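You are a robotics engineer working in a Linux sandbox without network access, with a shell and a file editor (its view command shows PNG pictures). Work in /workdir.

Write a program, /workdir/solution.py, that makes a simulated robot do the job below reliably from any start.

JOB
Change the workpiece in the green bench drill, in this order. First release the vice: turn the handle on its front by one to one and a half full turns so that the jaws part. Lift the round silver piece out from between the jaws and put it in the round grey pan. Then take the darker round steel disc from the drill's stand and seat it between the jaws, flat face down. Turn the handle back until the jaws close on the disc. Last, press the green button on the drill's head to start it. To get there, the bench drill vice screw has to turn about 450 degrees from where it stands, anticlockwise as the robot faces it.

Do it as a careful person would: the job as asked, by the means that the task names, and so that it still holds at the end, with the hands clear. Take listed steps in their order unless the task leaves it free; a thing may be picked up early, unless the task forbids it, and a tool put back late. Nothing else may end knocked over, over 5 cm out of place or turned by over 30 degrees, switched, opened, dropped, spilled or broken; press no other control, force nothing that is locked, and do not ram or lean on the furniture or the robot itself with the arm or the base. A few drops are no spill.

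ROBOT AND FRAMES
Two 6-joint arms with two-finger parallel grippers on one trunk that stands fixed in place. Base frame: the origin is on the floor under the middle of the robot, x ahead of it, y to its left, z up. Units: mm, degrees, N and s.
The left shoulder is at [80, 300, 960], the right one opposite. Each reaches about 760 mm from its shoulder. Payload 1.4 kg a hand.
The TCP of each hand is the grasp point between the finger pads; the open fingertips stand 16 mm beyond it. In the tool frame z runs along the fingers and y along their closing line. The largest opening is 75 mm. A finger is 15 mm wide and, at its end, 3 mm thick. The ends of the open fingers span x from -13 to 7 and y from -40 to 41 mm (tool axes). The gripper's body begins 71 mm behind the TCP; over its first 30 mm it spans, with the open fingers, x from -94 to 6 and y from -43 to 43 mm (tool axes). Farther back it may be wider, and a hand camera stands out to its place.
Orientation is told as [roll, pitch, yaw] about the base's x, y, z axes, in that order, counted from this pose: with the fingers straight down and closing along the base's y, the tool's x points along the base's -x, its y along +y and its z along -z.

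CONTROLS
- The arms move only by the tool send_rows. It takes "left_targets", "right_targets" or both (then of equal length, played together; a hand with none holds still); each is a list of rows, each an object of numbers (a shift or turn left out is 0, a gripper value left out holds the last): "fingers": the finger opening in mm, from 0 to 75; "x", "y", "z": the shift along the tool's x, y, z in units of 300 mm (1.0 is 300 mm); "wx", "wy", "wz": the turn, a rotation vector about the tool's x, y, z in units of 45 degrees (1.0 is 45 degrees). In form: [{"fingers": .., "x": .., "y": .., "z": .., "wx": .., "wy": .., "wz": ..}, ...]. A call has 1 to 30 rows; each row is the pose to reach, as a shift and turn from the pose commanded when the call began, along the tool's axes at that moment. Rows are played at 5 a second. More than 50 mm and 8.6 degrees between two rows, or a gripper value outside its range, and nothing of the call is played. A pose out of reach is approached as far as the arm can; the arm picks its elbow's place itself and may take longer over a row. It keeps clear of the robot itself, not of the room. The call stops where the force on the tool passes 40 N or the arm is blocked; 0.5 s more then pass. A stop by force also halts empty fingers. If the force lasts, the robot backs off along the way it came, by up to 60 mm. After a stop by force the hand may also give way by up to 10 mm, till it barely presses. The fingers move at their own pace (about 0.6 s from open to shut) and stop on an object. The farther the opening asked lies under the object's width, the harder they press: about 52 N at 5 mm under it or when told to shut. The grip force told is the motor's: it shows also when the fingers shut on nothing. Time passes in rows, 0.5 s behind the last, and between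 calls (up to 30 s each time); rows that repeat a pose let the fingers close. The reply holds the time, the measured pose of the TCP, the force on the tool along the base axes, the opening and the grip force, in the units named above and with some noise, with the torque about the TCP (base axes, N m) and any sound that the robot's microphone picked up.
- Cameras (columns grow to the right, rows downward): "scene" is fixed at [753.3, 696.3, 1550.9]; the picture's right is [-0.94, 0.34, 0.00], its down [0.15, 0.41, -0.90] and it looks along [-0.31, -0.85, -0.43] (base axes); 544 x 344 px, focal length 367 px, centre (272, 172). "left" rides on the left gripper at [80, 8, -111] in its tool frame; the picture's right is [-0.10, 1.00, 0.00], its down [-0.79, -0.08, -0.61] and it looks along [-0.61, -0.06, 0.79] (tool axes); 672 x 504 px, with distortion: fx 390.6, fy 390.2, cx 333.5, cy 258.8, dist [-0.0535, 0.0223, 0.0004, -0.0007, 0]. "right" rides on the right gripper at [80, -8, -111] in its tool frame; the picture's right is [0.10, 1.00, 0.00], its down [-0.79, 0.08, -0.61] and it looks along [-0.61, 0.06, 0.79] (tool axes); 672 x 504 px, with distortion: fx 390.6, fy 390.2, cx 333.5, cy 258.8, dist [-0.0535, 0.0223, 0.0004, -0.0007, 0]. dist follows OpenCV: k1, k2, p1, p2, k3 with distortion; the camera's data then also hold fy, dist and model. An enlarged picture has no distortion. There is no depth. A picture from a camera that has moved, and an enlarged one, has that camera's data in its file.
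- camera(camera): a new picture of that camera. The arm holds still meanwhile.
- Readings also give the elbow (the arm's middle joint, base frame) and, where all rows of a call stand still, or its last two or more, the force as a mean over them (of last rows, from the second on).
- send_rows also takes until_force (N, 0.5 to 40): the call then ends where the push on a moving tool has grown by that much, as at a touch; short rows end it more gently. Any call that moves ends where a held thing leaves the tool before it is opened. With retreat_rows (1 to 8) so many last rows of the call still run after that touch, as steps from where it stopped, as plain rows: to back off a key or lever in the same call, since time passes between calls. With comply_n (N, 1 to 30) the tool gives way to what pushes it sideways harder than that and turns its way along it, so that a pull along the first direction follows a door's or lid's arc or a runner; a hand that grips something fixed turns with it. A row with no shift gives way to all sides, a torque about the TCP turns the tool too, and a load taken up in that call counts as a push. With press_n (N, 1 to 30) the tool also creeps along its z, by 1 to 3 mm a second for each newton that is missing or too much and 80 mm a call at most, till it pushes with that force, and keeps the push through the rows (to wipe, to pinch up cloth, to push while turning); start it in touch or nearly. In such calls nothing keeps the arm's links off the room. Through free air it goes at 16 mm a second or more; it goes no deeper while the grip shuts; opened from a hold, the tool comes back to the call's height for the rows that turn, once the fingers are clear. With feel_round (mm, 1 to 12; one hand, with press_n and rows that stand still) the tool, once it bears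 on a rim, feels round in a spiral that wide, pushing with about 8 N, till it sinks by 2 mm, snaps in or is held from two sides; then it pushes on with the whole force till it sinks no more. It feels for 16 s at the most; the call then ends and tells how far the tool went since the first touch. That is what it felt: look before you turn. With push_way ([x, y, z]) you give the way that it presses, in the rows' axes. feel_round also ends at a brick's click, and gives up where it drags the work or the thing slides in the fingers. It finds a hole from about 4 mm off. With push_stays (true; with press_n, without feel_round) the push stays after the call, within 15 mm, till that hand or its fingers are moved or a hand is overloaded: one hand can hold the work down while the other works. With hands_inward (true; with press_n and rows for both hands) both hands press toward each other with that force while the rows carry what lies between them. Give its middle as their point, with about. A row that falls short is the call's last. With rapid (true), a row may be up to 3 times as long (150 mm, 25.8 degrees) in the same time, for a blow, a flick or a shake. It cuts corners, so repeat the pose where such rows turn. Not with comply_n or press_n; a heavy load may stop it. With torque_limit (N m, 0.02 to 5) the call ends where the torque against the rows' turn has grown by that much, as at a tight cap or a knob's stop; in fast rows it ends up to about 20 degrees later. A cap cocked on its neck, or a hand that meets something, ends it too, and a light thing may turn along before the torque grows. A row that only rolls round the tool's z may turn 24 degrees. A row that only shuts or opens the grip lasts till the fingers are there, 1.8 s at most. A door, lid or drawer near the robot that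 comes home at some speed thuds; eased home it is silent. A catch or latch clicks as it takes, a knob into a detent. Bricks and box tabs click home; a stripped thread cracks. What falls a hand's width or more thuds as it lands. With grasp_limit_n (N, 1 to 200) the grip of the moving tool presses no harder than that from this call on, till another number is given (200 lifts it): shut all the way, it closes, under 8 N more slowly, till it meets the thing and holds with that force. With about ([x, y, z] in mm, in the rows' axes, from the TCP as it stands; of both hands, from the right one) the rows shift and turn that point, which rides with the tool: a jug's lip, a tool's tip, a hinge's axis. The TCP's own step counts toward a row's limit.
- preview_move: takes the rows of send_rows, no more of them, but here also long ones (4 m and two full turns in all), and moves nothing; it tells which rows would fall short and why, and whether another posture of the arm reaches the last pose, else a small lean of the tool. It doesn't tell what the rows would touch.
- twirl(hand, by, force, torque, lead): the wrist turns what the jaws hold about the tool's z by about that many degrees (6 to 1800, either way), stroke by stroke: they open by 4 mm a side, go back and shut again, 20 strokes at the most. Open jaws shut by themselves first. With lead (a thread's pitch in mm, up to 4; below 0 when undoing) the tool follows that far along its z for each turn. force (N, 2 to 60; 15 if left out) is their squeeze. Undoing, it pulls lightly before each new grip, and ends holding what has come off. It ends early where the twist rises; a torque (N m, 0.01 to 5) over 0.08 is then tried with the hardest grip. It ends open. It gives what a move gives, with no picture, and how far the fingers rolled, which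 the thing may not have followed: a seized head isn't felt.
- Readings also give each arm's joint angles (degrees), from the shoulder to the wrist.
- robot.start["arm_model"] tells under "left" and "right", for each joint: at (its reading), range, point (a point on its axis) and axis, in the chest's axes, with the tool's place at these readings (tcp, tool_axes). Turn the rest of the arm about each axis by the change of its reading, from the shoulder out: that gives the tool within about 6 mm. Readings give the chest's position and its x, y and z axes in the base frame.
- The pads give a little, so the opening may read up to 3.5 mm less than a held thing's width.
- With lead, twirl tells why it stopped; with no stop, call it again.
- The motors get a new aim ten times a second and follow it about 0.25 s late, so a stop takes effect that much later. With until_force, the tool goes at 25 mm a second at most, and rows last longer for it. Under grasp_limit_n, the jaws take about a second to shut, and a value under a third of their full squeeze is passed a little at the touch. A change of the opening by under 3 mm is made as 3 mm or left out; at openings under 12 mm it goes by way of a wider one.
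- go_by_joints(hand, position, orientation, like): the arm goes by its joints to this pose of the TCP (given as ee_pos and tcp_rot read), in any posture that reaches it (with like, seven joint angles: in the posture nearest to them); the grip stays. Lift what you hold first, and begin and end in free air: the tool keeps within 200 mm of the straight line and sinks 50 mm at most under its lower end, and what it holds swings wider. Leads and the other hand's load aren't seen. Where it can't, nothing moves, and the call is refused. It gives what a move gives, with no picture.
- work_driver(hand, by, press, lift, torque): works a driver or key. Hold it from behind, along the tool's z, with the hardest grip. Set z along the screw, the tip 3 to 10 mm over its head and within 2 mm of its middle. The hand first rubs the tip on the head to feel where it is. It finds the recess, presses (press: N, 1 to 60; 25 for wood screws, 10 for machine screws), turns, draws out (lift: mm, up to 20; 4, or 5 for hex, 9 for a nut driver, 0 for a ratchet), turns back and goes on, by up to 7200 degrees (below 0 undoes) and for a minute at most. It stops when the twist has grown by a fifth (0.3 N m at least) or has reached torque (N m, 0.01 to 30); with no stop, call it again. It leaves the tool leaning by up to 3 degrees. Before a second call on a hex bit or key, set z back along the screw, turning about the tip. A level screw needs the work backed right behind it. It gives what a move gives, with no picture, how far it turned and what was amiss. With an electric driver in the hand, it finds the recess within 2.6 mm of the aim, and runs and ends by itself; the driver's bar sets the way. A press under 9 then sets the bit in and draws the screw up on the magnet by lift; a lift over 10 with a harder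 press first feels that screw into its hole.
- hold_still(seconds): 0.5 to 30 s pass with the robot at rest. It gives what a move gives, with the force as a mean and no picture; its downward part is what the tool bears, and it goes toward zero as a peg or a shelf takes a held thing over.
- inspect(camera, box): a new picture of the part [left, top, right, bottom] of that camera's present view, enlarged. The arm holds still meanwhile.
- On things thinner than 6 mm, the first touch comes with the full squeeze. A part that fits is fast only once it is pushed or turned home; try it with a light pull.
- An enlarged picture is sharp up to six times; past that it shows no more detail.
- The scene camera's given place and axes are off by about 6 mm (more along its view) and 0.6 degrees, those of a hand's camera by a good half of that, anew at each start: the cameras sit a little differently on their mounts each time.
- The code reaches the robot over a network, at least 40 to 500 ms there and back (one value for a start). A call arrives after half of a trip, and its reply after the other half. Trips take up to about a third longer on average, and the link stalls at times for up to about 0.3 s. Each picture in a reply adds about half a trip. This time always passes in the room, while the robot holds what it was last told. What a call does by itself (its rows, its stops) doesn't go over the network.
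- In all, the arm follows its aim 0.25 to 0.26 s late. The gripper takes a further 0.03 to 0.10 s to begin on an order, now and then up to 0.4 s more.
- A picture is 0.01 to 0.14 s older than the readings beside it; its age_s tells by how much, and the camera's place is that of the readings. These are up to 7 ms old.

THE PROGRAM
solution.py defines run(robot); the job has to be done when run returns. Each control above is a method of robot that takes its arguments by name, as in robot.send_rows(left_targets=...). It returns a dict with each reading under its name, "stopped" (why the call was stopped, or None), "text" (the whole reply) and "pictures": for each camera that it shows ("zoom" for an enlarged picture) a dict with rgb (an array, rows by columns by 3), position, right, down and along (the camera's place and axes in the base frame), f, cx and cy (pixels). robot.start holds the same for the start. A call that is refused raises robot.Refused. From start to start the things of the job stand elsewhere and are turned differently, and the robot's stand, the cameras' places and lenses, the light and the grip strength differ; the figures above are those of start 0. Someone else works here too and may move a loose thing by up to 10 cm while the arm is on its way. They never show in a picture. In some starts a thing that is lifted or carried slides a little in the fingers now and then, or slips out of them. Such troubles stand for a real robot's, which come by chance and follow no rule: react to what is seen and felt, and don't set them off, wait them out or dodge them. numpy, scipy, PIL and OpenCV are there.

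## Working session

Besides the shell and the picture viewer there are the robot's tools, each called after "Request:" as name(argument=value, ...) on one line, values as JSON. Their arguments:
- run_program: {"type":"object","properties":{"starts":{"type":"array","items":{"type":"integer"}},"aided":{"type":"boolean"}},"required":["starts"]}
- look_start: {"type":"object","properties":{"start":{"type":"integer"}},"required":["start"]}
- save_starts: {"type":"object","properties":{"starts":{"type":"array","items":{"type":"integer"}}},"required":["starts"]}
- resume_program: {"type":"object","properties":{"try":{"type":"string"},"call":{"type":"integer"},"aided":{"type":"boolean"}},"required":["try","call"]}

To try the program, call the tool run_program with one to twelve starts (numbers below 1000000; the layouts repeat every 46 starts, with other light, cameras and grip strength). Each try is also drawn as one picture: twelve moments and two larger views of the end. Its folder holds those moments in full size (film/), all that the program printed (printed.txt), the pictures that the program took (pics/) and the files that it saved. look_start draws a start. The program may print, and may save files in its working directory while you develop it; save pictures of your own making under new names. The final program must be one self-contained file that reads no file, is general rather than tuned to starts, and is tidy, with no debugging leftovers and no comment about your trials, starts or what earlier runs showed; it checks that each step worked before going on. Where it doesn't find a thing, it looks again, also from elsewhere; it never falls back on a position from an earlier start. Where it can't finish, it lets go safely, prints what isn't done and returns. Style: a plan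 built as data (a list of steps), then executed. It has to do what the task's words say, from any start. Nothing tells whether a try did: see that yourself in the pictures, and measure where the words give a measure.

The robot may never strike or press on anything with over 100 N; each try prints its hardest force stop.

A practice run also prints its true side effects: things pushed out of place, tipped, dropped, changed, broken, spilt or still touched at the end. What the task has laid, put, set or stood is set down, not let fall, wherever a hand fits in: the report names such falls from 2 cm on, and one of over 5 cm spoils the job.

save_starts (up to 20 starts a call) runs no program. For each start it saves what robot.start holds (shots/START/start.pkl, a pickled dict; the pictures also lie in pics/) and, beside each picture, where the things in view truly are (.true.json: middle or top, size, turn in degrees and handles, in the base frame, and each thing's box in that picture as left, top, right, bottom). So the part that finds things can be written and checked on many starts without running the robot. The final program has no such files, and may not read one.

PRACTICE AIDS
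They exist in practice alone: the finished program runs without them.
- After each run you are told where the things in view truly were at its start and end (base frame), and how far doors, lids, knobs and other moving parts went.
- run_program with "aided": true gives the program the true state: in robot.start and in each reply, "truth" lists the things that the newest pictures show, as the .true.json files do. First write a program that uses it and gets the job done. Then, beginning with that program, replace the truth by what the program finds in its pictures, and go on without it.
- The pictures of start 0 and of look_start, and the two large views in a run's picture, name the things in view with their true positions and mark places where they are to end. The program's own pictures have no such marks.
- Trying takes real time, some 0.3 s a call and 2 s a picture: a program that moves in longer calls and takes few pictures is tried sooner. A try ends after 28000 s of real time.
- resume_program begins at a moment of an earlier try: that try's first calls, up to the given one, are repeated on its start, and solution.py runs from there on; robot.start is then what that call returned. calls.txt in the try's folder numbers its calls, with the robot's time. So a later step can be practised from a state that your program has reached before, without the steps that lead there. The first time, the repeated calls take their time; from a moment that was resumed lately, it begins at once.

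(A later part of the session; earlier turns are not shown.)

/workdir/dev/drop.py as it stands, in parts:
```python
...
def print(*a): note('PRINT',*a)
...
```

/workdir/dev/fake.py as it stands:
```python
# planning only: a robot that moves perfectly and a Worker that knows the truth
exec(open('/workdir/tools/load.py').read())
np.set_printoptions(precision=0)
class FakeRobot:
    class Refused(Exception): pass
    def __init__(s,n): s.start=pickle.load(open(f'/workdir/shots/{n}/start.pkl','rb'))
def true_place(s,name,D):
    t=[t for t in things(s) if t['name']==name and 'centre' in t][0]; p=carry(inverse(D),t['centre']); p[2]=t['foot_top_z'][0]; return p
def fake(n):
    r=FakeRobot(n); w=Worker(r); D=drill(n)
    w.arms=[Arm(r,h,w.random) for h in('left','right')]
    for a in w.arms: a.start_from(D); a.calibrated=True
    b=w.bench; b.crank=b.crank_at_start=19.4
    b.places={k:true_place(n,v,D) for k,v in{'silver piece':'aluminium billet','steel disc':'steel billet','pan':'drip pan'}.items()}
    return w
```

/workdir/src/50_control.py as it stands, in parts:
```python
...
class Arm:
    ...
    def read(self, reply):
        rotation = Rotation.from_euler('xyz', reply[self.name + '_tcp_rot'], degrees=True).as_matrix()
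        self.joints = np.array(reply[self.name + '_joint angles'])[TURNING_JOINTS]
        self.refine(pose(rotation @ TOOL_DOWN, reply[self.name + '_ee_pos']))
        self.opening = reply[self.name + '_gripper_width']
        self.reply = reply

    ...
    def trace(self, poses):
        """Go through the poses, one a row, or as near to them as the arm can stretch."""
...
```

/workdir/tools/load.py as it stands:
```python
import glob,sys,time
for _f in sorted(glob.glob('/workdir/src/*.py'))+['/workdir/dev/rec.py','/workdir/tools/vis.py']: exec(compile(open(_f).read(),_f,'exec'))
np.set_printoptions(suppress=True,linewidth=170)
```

```bash
cd /workdir; for s in 17 31 3 4 9 10 12 16 22; do echo "== $s"; grep -E 'DROP|LANDED|located|pushed|PRINT|Traceback|Error' runs/019_start$s/trace.txt | sed -e 's/(array(//; s/PRINT //; s/; the commanded pose.*//' | tail -n +3 | cut -c1-150 | grep -v 'dropped on purpose'; done
```

```text
== 17
[85] located silver piece [ -3.    0.4 910. ] None true [ -2.2,  -0.5, 910. ]), 0)
[111] located silver piece [-121.4   -3.4  928. ] None true [-121. ,   -4.4,  928. ]), 0)
[114] located pan [-263.1 -113.9  770. ] None true [-266. , -114.6,  770. ]), 0)
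[125] DROP silver piece [-185.3,   -0.1,  987. ]), 3)
[127] LANDED [-301.2, -146.6,  772. ]), 90)
[132] located silver piece [-302.  -143.4  774. ] 137.89 true [-301.2, -146.6,  772. ]), 90)
[134] located pan [-273.1 -116.5  770. ] None true [-271.3, -117.6,  770. ]), 0)
[141] pushed silver piece to [-276.4 -166.5  774. ] true [-281.1, -155.2,  771. ]), 90)
[145] located silver piece [-281.9 -155.   774. ] 174.22 true [-281.1, -155.2,  771. ]), 90)
[147] located pan [-268.6 -116.9  770. ] None true [-271.3, -117.6,  770. ]), 0)
[155] pushed silver piece to [-247.5 -158.4  774. ] true [-255.9, -151.3,  767. ]), 90)
[159] located silver piece [-257.9 -150.9  774. ] 14.58 true [-255.9, -151.3,  767. ]), 90)
[161] located pan [-274.  -117.3  770. ] None true [-271.3, -117.6,  770. ]), 0)
[161] setback: the silver piece is out of reach
[164] located silver piece [-260.8 -150.6  774. ] 14.49 true [-255.9, -151.3,  767. ]), 90)
[166] located pan [-274.3 -117.4  770. ] None true [-271.3, -117.6,  770. ]), 0)
[173] pushed silver piece to [-227.4 -142.   774. ] true [-239.5, -146.5,  767. ]), 90)
[177] located silver piece [-242.1 -145.8  774. ] 5.99 true [-239.5, -146.5,  767. ]), 90)
[179] located pan [-270.6 -119.2  770. ] None true [-267.5, -119.4,  770. ]), 0)
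[179] setback: the silver piece is out of reach
[182] located silver piece [-241.  -145.6  774. ] 3.95 true [-239.5, -146.5,  767. ]), 90)
[186] located pan [-268.2 -116.7  770. ] None true [-267.5, -119.4,  770. ]), 0)
[186] setback: the silver piece is out of reach
[188] located silver piece [-240.5 -145.9  774. ] 3.83 true [-239.5, -146.5,  767. ]), 90)
[192] located pan [-268.1 -116.7  770. ] None true [-267.5, -119.4,  770. ]), 0)
[192] setback: the silver piece is out of reach
[192] not done: put the silver piece in the pan; seat the steel disc between the jaws; close the jaws on the disc; start the drill; draw the hands bac
== 31
[68] located silver piece [ -3.2   0.7 910. ] None true [ -2.2,  -0.5, 910. ]), 0)
[92] located silver piece [-120.7   -2.9  928. ] None true [-120.4,   -3.1,  928. ]), 0)
[94] located pan [-249.4 -122.1  770. ] None true [-247.5, -121.7,  770. ]), 0)
[107] DROP silver piece [-143.8,  -38.2,  996. ]), 16)
[109] LANDED [-195.5, -159.2,  770. ]), 180)
[140] located silver piece [-200.4 -115.   774. ] 74.59 true [-195.5, -159.2,  770. ]), 180)
[142] located pan [-267.4 -105.5  770. ] None true [-264.4, -104.4,  770. ]), 0)
[142] setback: the silver piece is out of reach
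[147] located silver piece [-197.7 -158.7  770. ] None true [-195.5, -159.2,  770. ]), 180)
[149] located pan [-266.2 -104.5  770. ] None true [-264.4, -104.4,  770. ]), 0)
[149] setback: the silver piece is out of reach
[152] located silver piece [-197.2 -158.3  770. ] None true [-195.5, -159.2,  770. ]), 180)
[154] located pan [-266.  -104.8  770. ] None true [-264.4, -104.4,  770. ]), 0)
[154] setback: the silver piece is out of reach
[157] located silver piece [-197.7 -158.9  770. ] None true [-195.5, -159.2,  770. ]), 180)
[159] located pan [-267.  -105.6  770. ] None true [-264.4, -104.4,  770. ]), 0)
[159] setback: the silver piece is out of reach
[160] not done: put the silver piece in the pan; seat the steel disc between the jaws; close the jaws on the disc; start the drill; draw the hands bac
== 3
[57] located silver piece [ -3.5  -0.5 910. ] None true [ -2.2,  -0.5, 910. ]), 0)
[83] located silver piece [-118.4    4.7  928. ] None true [-117.8,    4.3,  928. ]), 0)
[85] located pan [-224.7  -88.   770. ] None true [-224.7,  -87.9,  770. ]), 0)
[97] DROP silver piece [-137.5, -108.3,  919. ]), 9)
[99] LANDED [-148.7, -112.4,  767. ]), 90)
[110] located silver piece [-139.4 -118.3  770. ] 55.8 true [-148.7, -112.4,  767. ]), 90)
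[112] located pan [-232.2  -85.1  770. ] None true [-232.6,  -86.5,  770. ]), 0)
[119] pushed silver piece to [-120.   -89.7  770. ] true [-133.9,  -88.9,  767. ]), 90)
[136] located silver piece [-133.7  -88.   770. ] 37.77 true [-133.9,  -88.9,  767. ]), 90)
[138] located pan [-232.6  -86.2  770. ] None true [-232.6,  -86.5,  770. ]), 0)
[138] setback: the silver piece is out of reach
[144] located silver piece [-134.8  -86.2  770. ] 40.91 true [-133.9,  -88.9,  767. ]), 90)
[146] located pan [-234.8  -86.4  770. ] None true [-232.6,  -86.5,  770. ]), 0)
[146] setback: the silver piece is out of reach
[159] located silver piece [ -4.4  31.6 910. ] 91.77 true [-133.9,  -88.9,  767. ]), 90)
[167] pushed silver piece to [ -3.4  -2.9 910. ] true [-133.9,  -88.9,  767. ]), 90)
[183] located silver piece [-129.1  -88.8  770. ] 41.08 true [-133.9,  -88.9,  767. ]), 90)
[185] located pan [-233.6  -86.5  770. ] None true [-232.6,  -86.5,  770. ]), 0)
[185] setback: the silver piece is out of reach
[188] located silver piece [-133.8  -89.4  770. ] 45.25 true [-133.9,  -88.9,  767. ]), 90)
[190] located pan [-233.4  -86.8  770. ] None true [-232.6,  -86.5,  770. ]), 0)
[190] setback: the silver piece is out of reach
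[191] not done: put the silver piece in the pan; seat the steel disc between the jaws; close the jaws on the disc; start the drill; draw the hands bac
== 4
[68] located silver piece [ -3.2  -0.6 910. ] None true [ -2.2,  -0.5, 910. ]), 0)
[91] located silver piece [-119.    4.  928.] None true [-118.7,    3.9,  928. ]), 0)
[93] located pan [-223.6  -70.5  770. ] None true [-223.6,  -70.4,  770. ]), 0)
[104] DROP silver piece [-235.5, -142.9,  904. ]), 9)
[106] LANDED [ 382.4, -527.8,   60. ]), 97)
[134] setback: the silver piece is nowhere to be seen
[168] setback: the silver piece is nowhere to be seen
[200] setback: the silver piece is nowhere to be seen
[232] setback: the silver piece is nowhere to be seen
[233] not done: put the silver piece in the pan; seat the steel disc between the jaws; close the jaws on the disc; start the drill; draw the hands bac
== 9
[69] located silver piece [ -3.    0.3 910. ] None true [ -1.5,  -0.2, 910. ]), 0)
[94] located silver piece [-117.7   -3.9  928. ] None true [-118.6,   -2.9,  928. ]), 0)
[97] located pan [-268.5 -106.   770. ] None true [-266.1, -106.3,  770. ]), 0)
[108] DROP silver piece [-205.2, -124.7,  982. ]), 4)
[110] LANDED [-265. , -148.7,  774. ]), 180)
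[115] located silver piece [-265.4 -148.1  774. ] None true [-265. , -148.7,  774. ]), 180)
[117] located pan [-268.3 -113.3  770. ] None true [-266.8, -112.6,  770. ]), 0)
[128] DROP silver piece [-289.1, -148.5,  868. ]), 179)
[130] LANDED [-220.9, -122.9,  773. ]), 90)
[135] located silver piece [-222.  -122.2  774. ] 153.21 true [-220.9, -122.9,  773. ]), 90)
[137] located pan [-262.5 -111.1  770. ] None true [-261.9, -111.5,  770. ]), 0)
[137] setback: the silver piece is out of reach
[140] located silver piece [-222.9 -123.5  774. ] 152.17 true [-220.9, -122.9,  773. ]), 90)
[142] located pan [-261.8 -112.2  770. ] None true [-261.9, -111.5,  770. ]), 0)
[142] setback: the silver piece is out of reach
[145] located silver piece [-221.4 -123.7  774. ] 152.02 true [-220.9, -122.9,  773. ]), 90)
[147] located pan [-262. -112.  770.] None true [-261.9, -111.5,  770. ]), 0)
[147] setback: the silver piece is out of reach
[148] not done: put the silver piece in the pan; seat the steel disc between the jaws; close the jaws on the disc; start the drill; draw the hands bac
== 10
[57] located silver piece [ -2.9   0.1 910. ] None true [ -1.5,  -0.2, 910. ]), 0)
[83] located silver piece [-123.6   -5.   928. ] None true [-123. ,   -5.3,  928. ]), 0)
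[86] located pan [-263.   -76.3  770. ] None true [-260.7,  -75.7,  770. ]), 0)
[99] DROP silver piece [-201.4,  -66.9,  956. ]), 10)
[101] LANDED [-231.2,  -40.9,  774. ]), 90)
[106] located silver piece [-233.7  -41.3  774. ] 140.77 true [-231.2,  -40.9,  774. ]), 90)
[108] located pan [-254.1  -77.1  770. ] None true [-253.1,  -75.9,  770. ]), 0)
[116] pushed silver piece to [-207.   -63.2  774. ] true [-210.1,  -59.6,  772. ]), 90)
[120] located silver piece [-211.5  -60.9  774. ] 151.0 true [-210.1,  -59.6,  772. ]), 90)
[122] located pan [-246.7  -75.5  770. ] None true [-245. ,  -75.3,  770. ]), 0)
[122] setback: the silver piece is out of reach
[125] located silver piece [-211.   -60.5  774. ] 147.94 true [-210.1,  -59.6,  772. ]), 90)
[127] located pan [-246.4  -76.   770. ] None true [-245. ,  -75.3,  770. ]), 0)
[127] setback: the silver piece is out of reach
[130] located silver piece [-210.8  -60.3  774. ] 148.31 true [-210.1,  -59.6,  772. ]), 90)
[132] located pan [-246.4  -75.2  770. ] None true [-245. ,  -75.3,  770. ]), 0)
[132] setback: the silver piece is out of reach
[135] located silver piece [-210.7  -60.2  774. ] 148.18 true [-210.1,  -59.6,  772. ]), 90)
[137] located pan [-246.2  -75.1  770. ] None true [-245. ,  -75.3,  770. ]), 0)
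[137] setback: the silver piece is out of reach
[138] not done: put the silver piece in the pan; seat the steel disc between the jaws; close the jaws on the disc; start the drill; draw the hands bac
== 12
[58] located silver piece [ -2.7   0.6 910. ] None true [ -1.5,  -0.2, 910. ]), 0)
[83] located silver piece [-122.3   -3.2  928. ] None true [-122.2,   -3.5,  928. ]), 0)
[86] located pan [-272.8 -108.1  770. ] None true [-270.1, -107.7,  770. ]), 0)
[99] DROP silver piece [-286.2, -142.2,  947. ]), 10)
[101] LANDED [-271.1, -152.5,  774. ]), 0)
[106] located silver piece [-271.9 -151.   774. ] None true [-271.1, -152.5,  774. ]), 0)
[108] located pan [-272.  -117.9  770. ] None true [-271.2, -117.2,  770. ]), 0)
[122] DROP silver piece [-302.4, -120.2,  856. ]), 2)
[124] LANDED [-286.8, -117.6,  774. ]), 0)
[129] located silver piece [-287.7 -116.1  774. ] None true [-286.8, -117.6,  774. ]), 0)
[152] setback: the pan is nowhere to be seen
[156] located silver piece [-286.6 -120.3  770. ] None true [-286.8, -117.6,  774. ]), 0)
[174] setback: the pan is nowhere to be seen
[177] located silver piece [-288.6 -118.8  770. ] None true [-286.8, -117.6,  774. ]), 0)
[197] setback: the pan is nowhere to be seen
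[198] not done: put the silver piece in the pan; seat the steel disc between the jaws; close the jaws on the disc; start the drill; draw the hands bac
== 16
[61] located silver piece [ -3.8  -0.2 910. ] None true [ -2.2,  -0.5, 910. ]), 0)
[86] located silver piece [-118.6   -0.   928. ] None true [-117.9,   -1.1,  928. ]), 0)
[88] located pan [-264.9 -118.6  770. ] None true [-264.7, -118.4,  770. ]), 0)
[101] DROP silver piece [-217.2,   -3.2, 1013. ]), 10)
[103] LANDED [-131.7,   86.5,  769. ]), 90)
[113] located silver piece [-131.7   88.7  770. ] 97.41 true [-131.7,   86.5,  769. ]), 90)
[115] located pan [-263.7 -118.   770. ] None true [-264.7, -118.4,  770. ]), 0)
[123] pushed silver piece to [-127.2   54.5  770. ] true [-133.8,   57. ,  765. ]), 90)
[127] located silver piece [-132.9   58.7  770. ] 96.41 true [-133.8,   57. ,  765. ]), 90)
[130] located pan [-265.6 -118.7  770. ] None true [-264.7, -118.4,  770. ]), 0)
[140] pushed silver piece to [-129.1   24.4  770. ] true [-132.9,   25.4,  762. ]), 90)
[152] located silver piece [-134.7   25.   770. ] 102.42 true [-132.9,   25.4,  762. ]), 90)
[155] located pan [-265.3 -119.1  770. ] None true [-264.7, -118.4,  770. ]), 0)
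[155] setback: the silver piece is out of reach
[158] located silver piece [-135.3   24.4  770. ] 106.25 true [-132.9,   25.4,  762. ]), 90)
[160] located pan [-264.5 -119.2  770. ] None true [-264.7, -118.4,  770. ]), 0)
[160] setback: the silver piece is out of reach
[172] located silver piece [-136.4   28.1  770. ] 114.64 true [-132.9,   25.4,  762. ]), 90)
[174] located pan [-265.4 -119.1  770. ] None true [-264.7, -118.4,  770. ]), 0)
[174] setback: the silver piece is out of reach
[177] located silver piece [-136.2   27.7  770. ] 110.15 true [-132.9,   25.4,  762. ]), 90)
[179] located pan [-265.4 -119.1  770. ] None true [-264.7, -118.4,  770. ]), 0)
[179] setback: the silver piece is out of reach
[180] not done: put the silver piece in the pan; seat the steel disc between the jaws; close the jaws on the disc; start the drill; draw the hands bac
== 22
[61] located silver piece [ -3.4  -0.9 910. ] None true [ -2.2,  -0.5, 910. ]), 0)
[87] located silver piece [-119.4    5.6  928. ] None true [-119. ,    4.9,  928. ]), 0)
[89] located pan [-201.4  -77.3  770. ] None true [-200.9,  -77.1,  770. ]), 0)
[104] DROP silver piece [-193.7, -146.8,  884. ]), 11)
[106] LANDED [ 555.6, -293.4,   31. ]), 112)
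[125] located silver piece [ -7.7   0.5 910. ] 88.95 true [ 2021.8, -2397.8,    -7. ]), 90)
[131] pushed silver piece to [ -7.1  35.  910. ] true [ 2021.8, -2397.8,    -7. ]), 90)
[141] located silver piece [ -1.9  27.  910. ] 101.34 true [ 2021.8, -2397.8,    -7. ]), 90)
[141] setback: the silver piece is out of reach
[148] located silver piece [ -7.2  30.8 910. ] 94.56 true [ 2021.8, -2397.8,    -7. ]), 90)
[148] setback: the silver piece is out of reach
[152] located silver piece [ -7.4  30.9 910. ] 91.02 true [ 2021.8, -2397.8,    -7. ]), 90)
[152] setback: the silver piece is out of reach
[154] located silver piece [  0.8  42.6 910. ] 92.65 true [ 2021.8, -2397.8,    -7. ]), 90)
[154] setback: the silver piece is out of reach
[155] not done: put the silver piece in the pan; seat the steel disc between the jaws; close the jaws on the disc; start the drill; draw the hands bac
```

```bash
cd /workdir; ls runs/019_start2; python - <<'E'
import glob,re,numpy as np
for f in sorted(glob.glob('runs/01[89]_start*/trace.txt')):
    L=open(f).read().split('\n')
    out=[]
    for i,l in enumerate(L):
        if ' located ' in l and ' evidence ' in L[i-1]:
            nums=lambda s:[float(x) for x in re.findall(r'-?\d+\.?\d*',s)]
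            a,b=l.split('true'); p=nums(a.split(']',1)[1])[:3]; t=nums(b)
            ev=[];j=i-1
            while ' evidence ' in L[j]: ev.append(nums(L[j].split('evidence')[1])[:2]); j-=1
            e=max(ev,key=lambda e:e[1])
            ok=np.hypot(p[0]-t[0],p[1]-t[1])<12
            out.append(f"{l.split()[2][:2]}{'L' if 'None' not in a else ''}{int(p[2])} n{int(e[0])} {e[1]} {'' if ok else 'FALSE'}")
    if out: print(f.split('/')[1],' | '.join(out))
E
```

```text
calls.txt
film
film.png
log.pkl
looks.pkl
moves.pkl
pics
printed.txt
solution.py
trace.txt
019_start10 siL774 n2 0.12  | siL774 n2 0.74 
019_start12 si774 n2 0.45  | si774 n2 0.49 
019_start16 siL770 n4 0.46  | siL770 n2 0.54  | siL770 n5 0.16 
019_start17 siL774 n2 -0.17  | siL774 n2 0.19  | siL774 n2 0.78  | siL774 n2 0.74 
019_start2 si910 n2 1.22  | si770 n5 -0.11  | stL770 n10 0.33  | st770 n7 0.58 
019_start22 siL910 n9 -0.03 FALSE | siL910 n5 0.05 FALSE
019_start3 siL770 n5 0.27  | siL770 n8 0.36  | siL770 n2 -0.15  | siL910 n5 -0.18 FALSE | siL770 n8 -0.15 
019_start31 siL774 n14 0.5 FALSE | si770 n2 1.17 
019_start39 siL774 n2 0.09  | siL774 n2 0.47 
019_start6 si770 n2 0.29  | pa770 n2 0.97  | stL910 n9 -0.5 FALSE | st910 n6 0.23 FALSE
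019_start9 si774 n2 0.46  | siL774 n2 0.27 
```

```bash
cd /workdir; cat > tools/evid.py <<'E'
import glob,re,sys,numpy as np
nums=lambda s:[float(x) for x in re.findall(r'-?\d+\.?\d*',s)]
for f in sorted(glob.glob(f'runs/{sys.argv[1]}_start*/trace.txt')):
    L=open(f).read().split('\n'); out=[]
    for i,l in enumerate(L):
        if ' located ' in l and ' evidence ' in L[i-1]:
            a,b=l.split('true'); p=nums(a.split(']',1)[1])[:3]; t=nums(b)
            ev=[];j=i-1
            while ' evidence ' in L[j] or ' search ' in L[j]:
                if ' evidence ' in L[j]: ev.append(nums(L[j].split('evidence')[1])[:2])
                j-=1
            e=max(ev,key=lambda e:e[1]); ok=np.hypot(p[0]-t[0],p[1]-t[1])<12
            out.append(f"{l.split()[0]}{l.split()[2][:2]}{'L' if 'None' not in a else ''}{int(p[2])} n{int(e[0])} {e[1]}{'' if ok else ' FALSE'}")
    if out: print(f.split('/')[1],' | '.join(out))
E
python tools/evid.py '01[89]'; grep -E '^\[(15[5-9]|16[0-8])\].*(search|evidence)' runs/019_start6/trace.txt | grep -E '910' | cut -c1-120 | tail -22
```

```text
019_start10 [106]siL774 n2 0.68 | [120]siL774 n2 1.14
019_start12 [106]si774 n2 1.39 | [129]si774 n2 1.32
019_start16 [113]siL770 n4 0.8 | [127]siL770 n2 0.54 | [152]siL770 n5 0.63
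019_start17 [132]siL774 n2 0.68 | [145]siL774 n2 0.56 | [159]siL774 n2 0.78 | [177]siL774 n2 0.75
019_start2 [94]si910 n2 1.22 | [152]si770 n5 0.85 | [214]stL770 n10 0.43 | [248]st770 n7 0.59
019_start22 [125]siL910 n9 0.42 FALSE | [141]siL910 n5 0.6 FALSE
019_start3 [110]siL770 n5 0.51 | [136]siL770 n8 0.45 | [144]siL770 n2 0.57 | [159]siL910 n5 0.44 FALSE | [183]siL770 n8 0.43
019_start31 [140]siL774 n14 0.5 FALSE | [147]si770 n2 1.19
019_start39 [107]siL774 n2 0.6 | [131]siL774 n2 1.08
019_start6 [105]si770 n2 1.24 | [109]pa770 n2 0.97 | [154]stL910 n9 0.64 FALSE | [168]st910 n6 0.44 FALSE
019_start9 [115]si774 n2 1.34 | [135]siL774 n2 0.85
[168] search steel disc [(0.17, [-7.8, 18.4, 910.0], None), (0.16, [-7.7, 6.7, 910.0], None)] true (array([-312.1,  725.
[168] search steel disc [(0.34, [-1.7, 17.2, 910.0], None), (0.27, [-0.1, 5.3, 910.0], None)] true (array([-312.1,  725.
[168] search steel disc [(0.27, [-3.7, 10.5, 910.0], None), (0.24, [-2.2, 18.8, 910.0], None)] true (array([-312.1,  725
[168] evidence 6 0.34 [ -1.7  17.2 910. ] None
[168] search steel disc [(0.23, [-7.6, 25.2, 910.0], None), (0.11, [0.5, 25.3, 910.0], None)] true (array([-312.1,  725.
[168] search steel disc [(0.2, [-3.9, 17.3, 910.0], None), (0.12, [-1.5, 27.2, 910.0], None)] true (array([-312.1,  725.
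[168] search steel disc [(0.17, [-7.8, 18.4, 910.0], None), (0.12, [-7.9, 28.8, 910.0], None)] true (array([-312.1,  725
[168] search steel disc [(0.31, [-1.8, 14.4, 910.0], None), (0.29, [-1.4, 22.4, 910.0], None)] true (array([-312.1,  725
[168] search steel disc [(0.28, [-2.8, 14.6, 910.0], None), (0.16, [-1.3, 27.8, 910.0], None)] true (array([-312.1,  725
[168] evidence 6 0.44 [ -1.8  14.4 910. ] None
[168] search steel disc [(-0.01, [-0.1, 1.0, 910.0], None), (-0.12, [-7.6, -1.3, 910.0], None)] true (array([-312.1,  72
[168] search steel disc [(0.17, [-4.5, 8.5, 910.0], None), (0.16, [-4.6, -6.1, 910.0], None)] true (array([-312.1,  725.
[168] search steel disc [(0.17, [-8.0, -3.9, 910.0], None), (0.17, [-7.9, 6.9, 910.0], None)] true (array([-312.1,  725.
[168] search steel disc [(0.26, [-1.1, 7.3, 910.0], None), (0.25, [-1.0, -0.1, 910.0], None)] true (array([-312.1,  725.
[168] search steel disc [(0.3, [-3.7, 1.9, 910.0], None), (0.26, [-4.5, -3.1, 910.0], None)] true (array([-312.1,  725.3
[168] evidence 6 0.14 [ -3.7   1.9 910. ] None
[168] search steel disc [(0.01, [0.2, 17.2, 910.0], None), (-0.16, [-8.4, 2.8, 910.0], None)] true (array([-312.1,  725.
[168] search steel disc [(0.2, [-4.9, 16.2, 910.0], None), (0.15, [-1.8, 8.8, 910.0], None)] true (array([-312.1,  725.3
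[168] search steel disc [(0.17, [-7.8, 18.4, 910.0], None), (0.17, [-7.9, 6.9, 910.0], None)] true (array([-312.1,  725.
[168] search steel disc [(0.31, [-1.8, 14.4, 910.0], None), (0.26, [-1.1, 7.3, 910.0], None)] true (array([-312.1,  725.
[168] search steel disc [(0.29, [-4.4, 14.6, 910.0], None), (0.29, [-4.7, 2.6, 910.0], None)] true (array([-312.1,  725.
[168] evidence 6 0.23 [ -1.8  14.4 910. ] None
```

```bash
cd /workdir; cat /tmp/sub.py; cat dev/plan7.py; cp -r src src_ctx5
```

```text
def sub(p,a,b,n=1):
    p='/workdir/'+p; s=open(p).read(); assert s.count(a)==n,(p,a,s.count(a)); open(p,'w').write(s.replace(a,b))
def between(p,a,z,b):
    p='/workdir/'+p; s=open(p).read(); i=s.index(a); j=len(s) if z is None else s.index(z,i); open(p,'w').write(s[:i]+b+s[j:])
# reach of a piece lying at random places
exec(open('/workdir/dev/fake.py').read())
K=int(sys.argv[1]); tot=[]
for n in [int(a) for a in sys.argv[2:]]:
    w=fake(n); b=w.bench; b.crank+=450; rng=np.random.default_rng(n); name='silver piece'; del b.places[name]
    R=b.resting_places(name); R=R[(np.linalg.norm((R-(-200,0,0))[:,:2],axis=1)<170)&(R[:,2]!=910)]; out=[]
    for k in range(K):
        p=rng.choice(R[R[:,2]==774] if k%3==0 else R)
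        if p[2]==774 and np.linalg.norm((p-b.places['pan'])[:2])>38: p=np.r_[(b.places['pan']+38*unit((p-b.places['pan'])*(1,1,0)))[:2],774]
        h=rng.uniform(0,180); b.note(name,p,h); spots=b.spots('pan'); m=best(w.transfers(name,p,spots,h)); how='D'
        if not m: m=best(w.transfers(name,p,b.spots('deck')[:1],h)); how='S'
        s=best(o for a in w.arms for o in w.pushes(a,name))
        if s and (not m or m[0]<FAIR): m=s; how='T'
        out.append(f"{p[0]:.0f},{p[1]:.0f},{site_of(p)[0]}/{h:.0f}:"+(f'{how}{m[0]:.0f}' if m else 'NONE')); tot.append(bool(m))
    print(n,*out,flush=True)
print(np.mean(tot))
```

```bash
cd /workdir; ls -d src_ctx*; diff -rq src src_ctx5; cat dev/fake.py
```

```text
src_ctx2
src_ctx3
src_ctx4
src_ctx5
# planning only: a robot that moves perfectly and a Worker that knows the truth
exec(open('/workdir/tools/load.py').read())
np.set_printoptions(precision=0)
class FakeRobot:
    class Refused(Exception): pass
    def __init__(s,n): s.start=pickle.load(open(f'/workdir/shots/{n}/start.pkl','rb'))
def true_place(s,name,D):
    t=[t for t in things(s) if t['name']==name and 'centre' in t][0]; p=carry(inverse(D),t['centre']); p[2]=t['foot_top_z'][0]; return p
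def fake(n):
    r=FakeRobot(n); w=Worker(r); D=drill(n)
    w.arms=[Arm(r,h,w.random) for h in('left','right')]
    for a in w.arms: a.start_from(D); a.calibrated=True
    b=w.bench; b.crank=b.crank_at_start=19.4
    b.places={k:true_place(n,v,D) for k,v in{'silver piece':'aluminium billet','steel disc':'steel billet','pan':'drip pan'}.items()}
    return w
```

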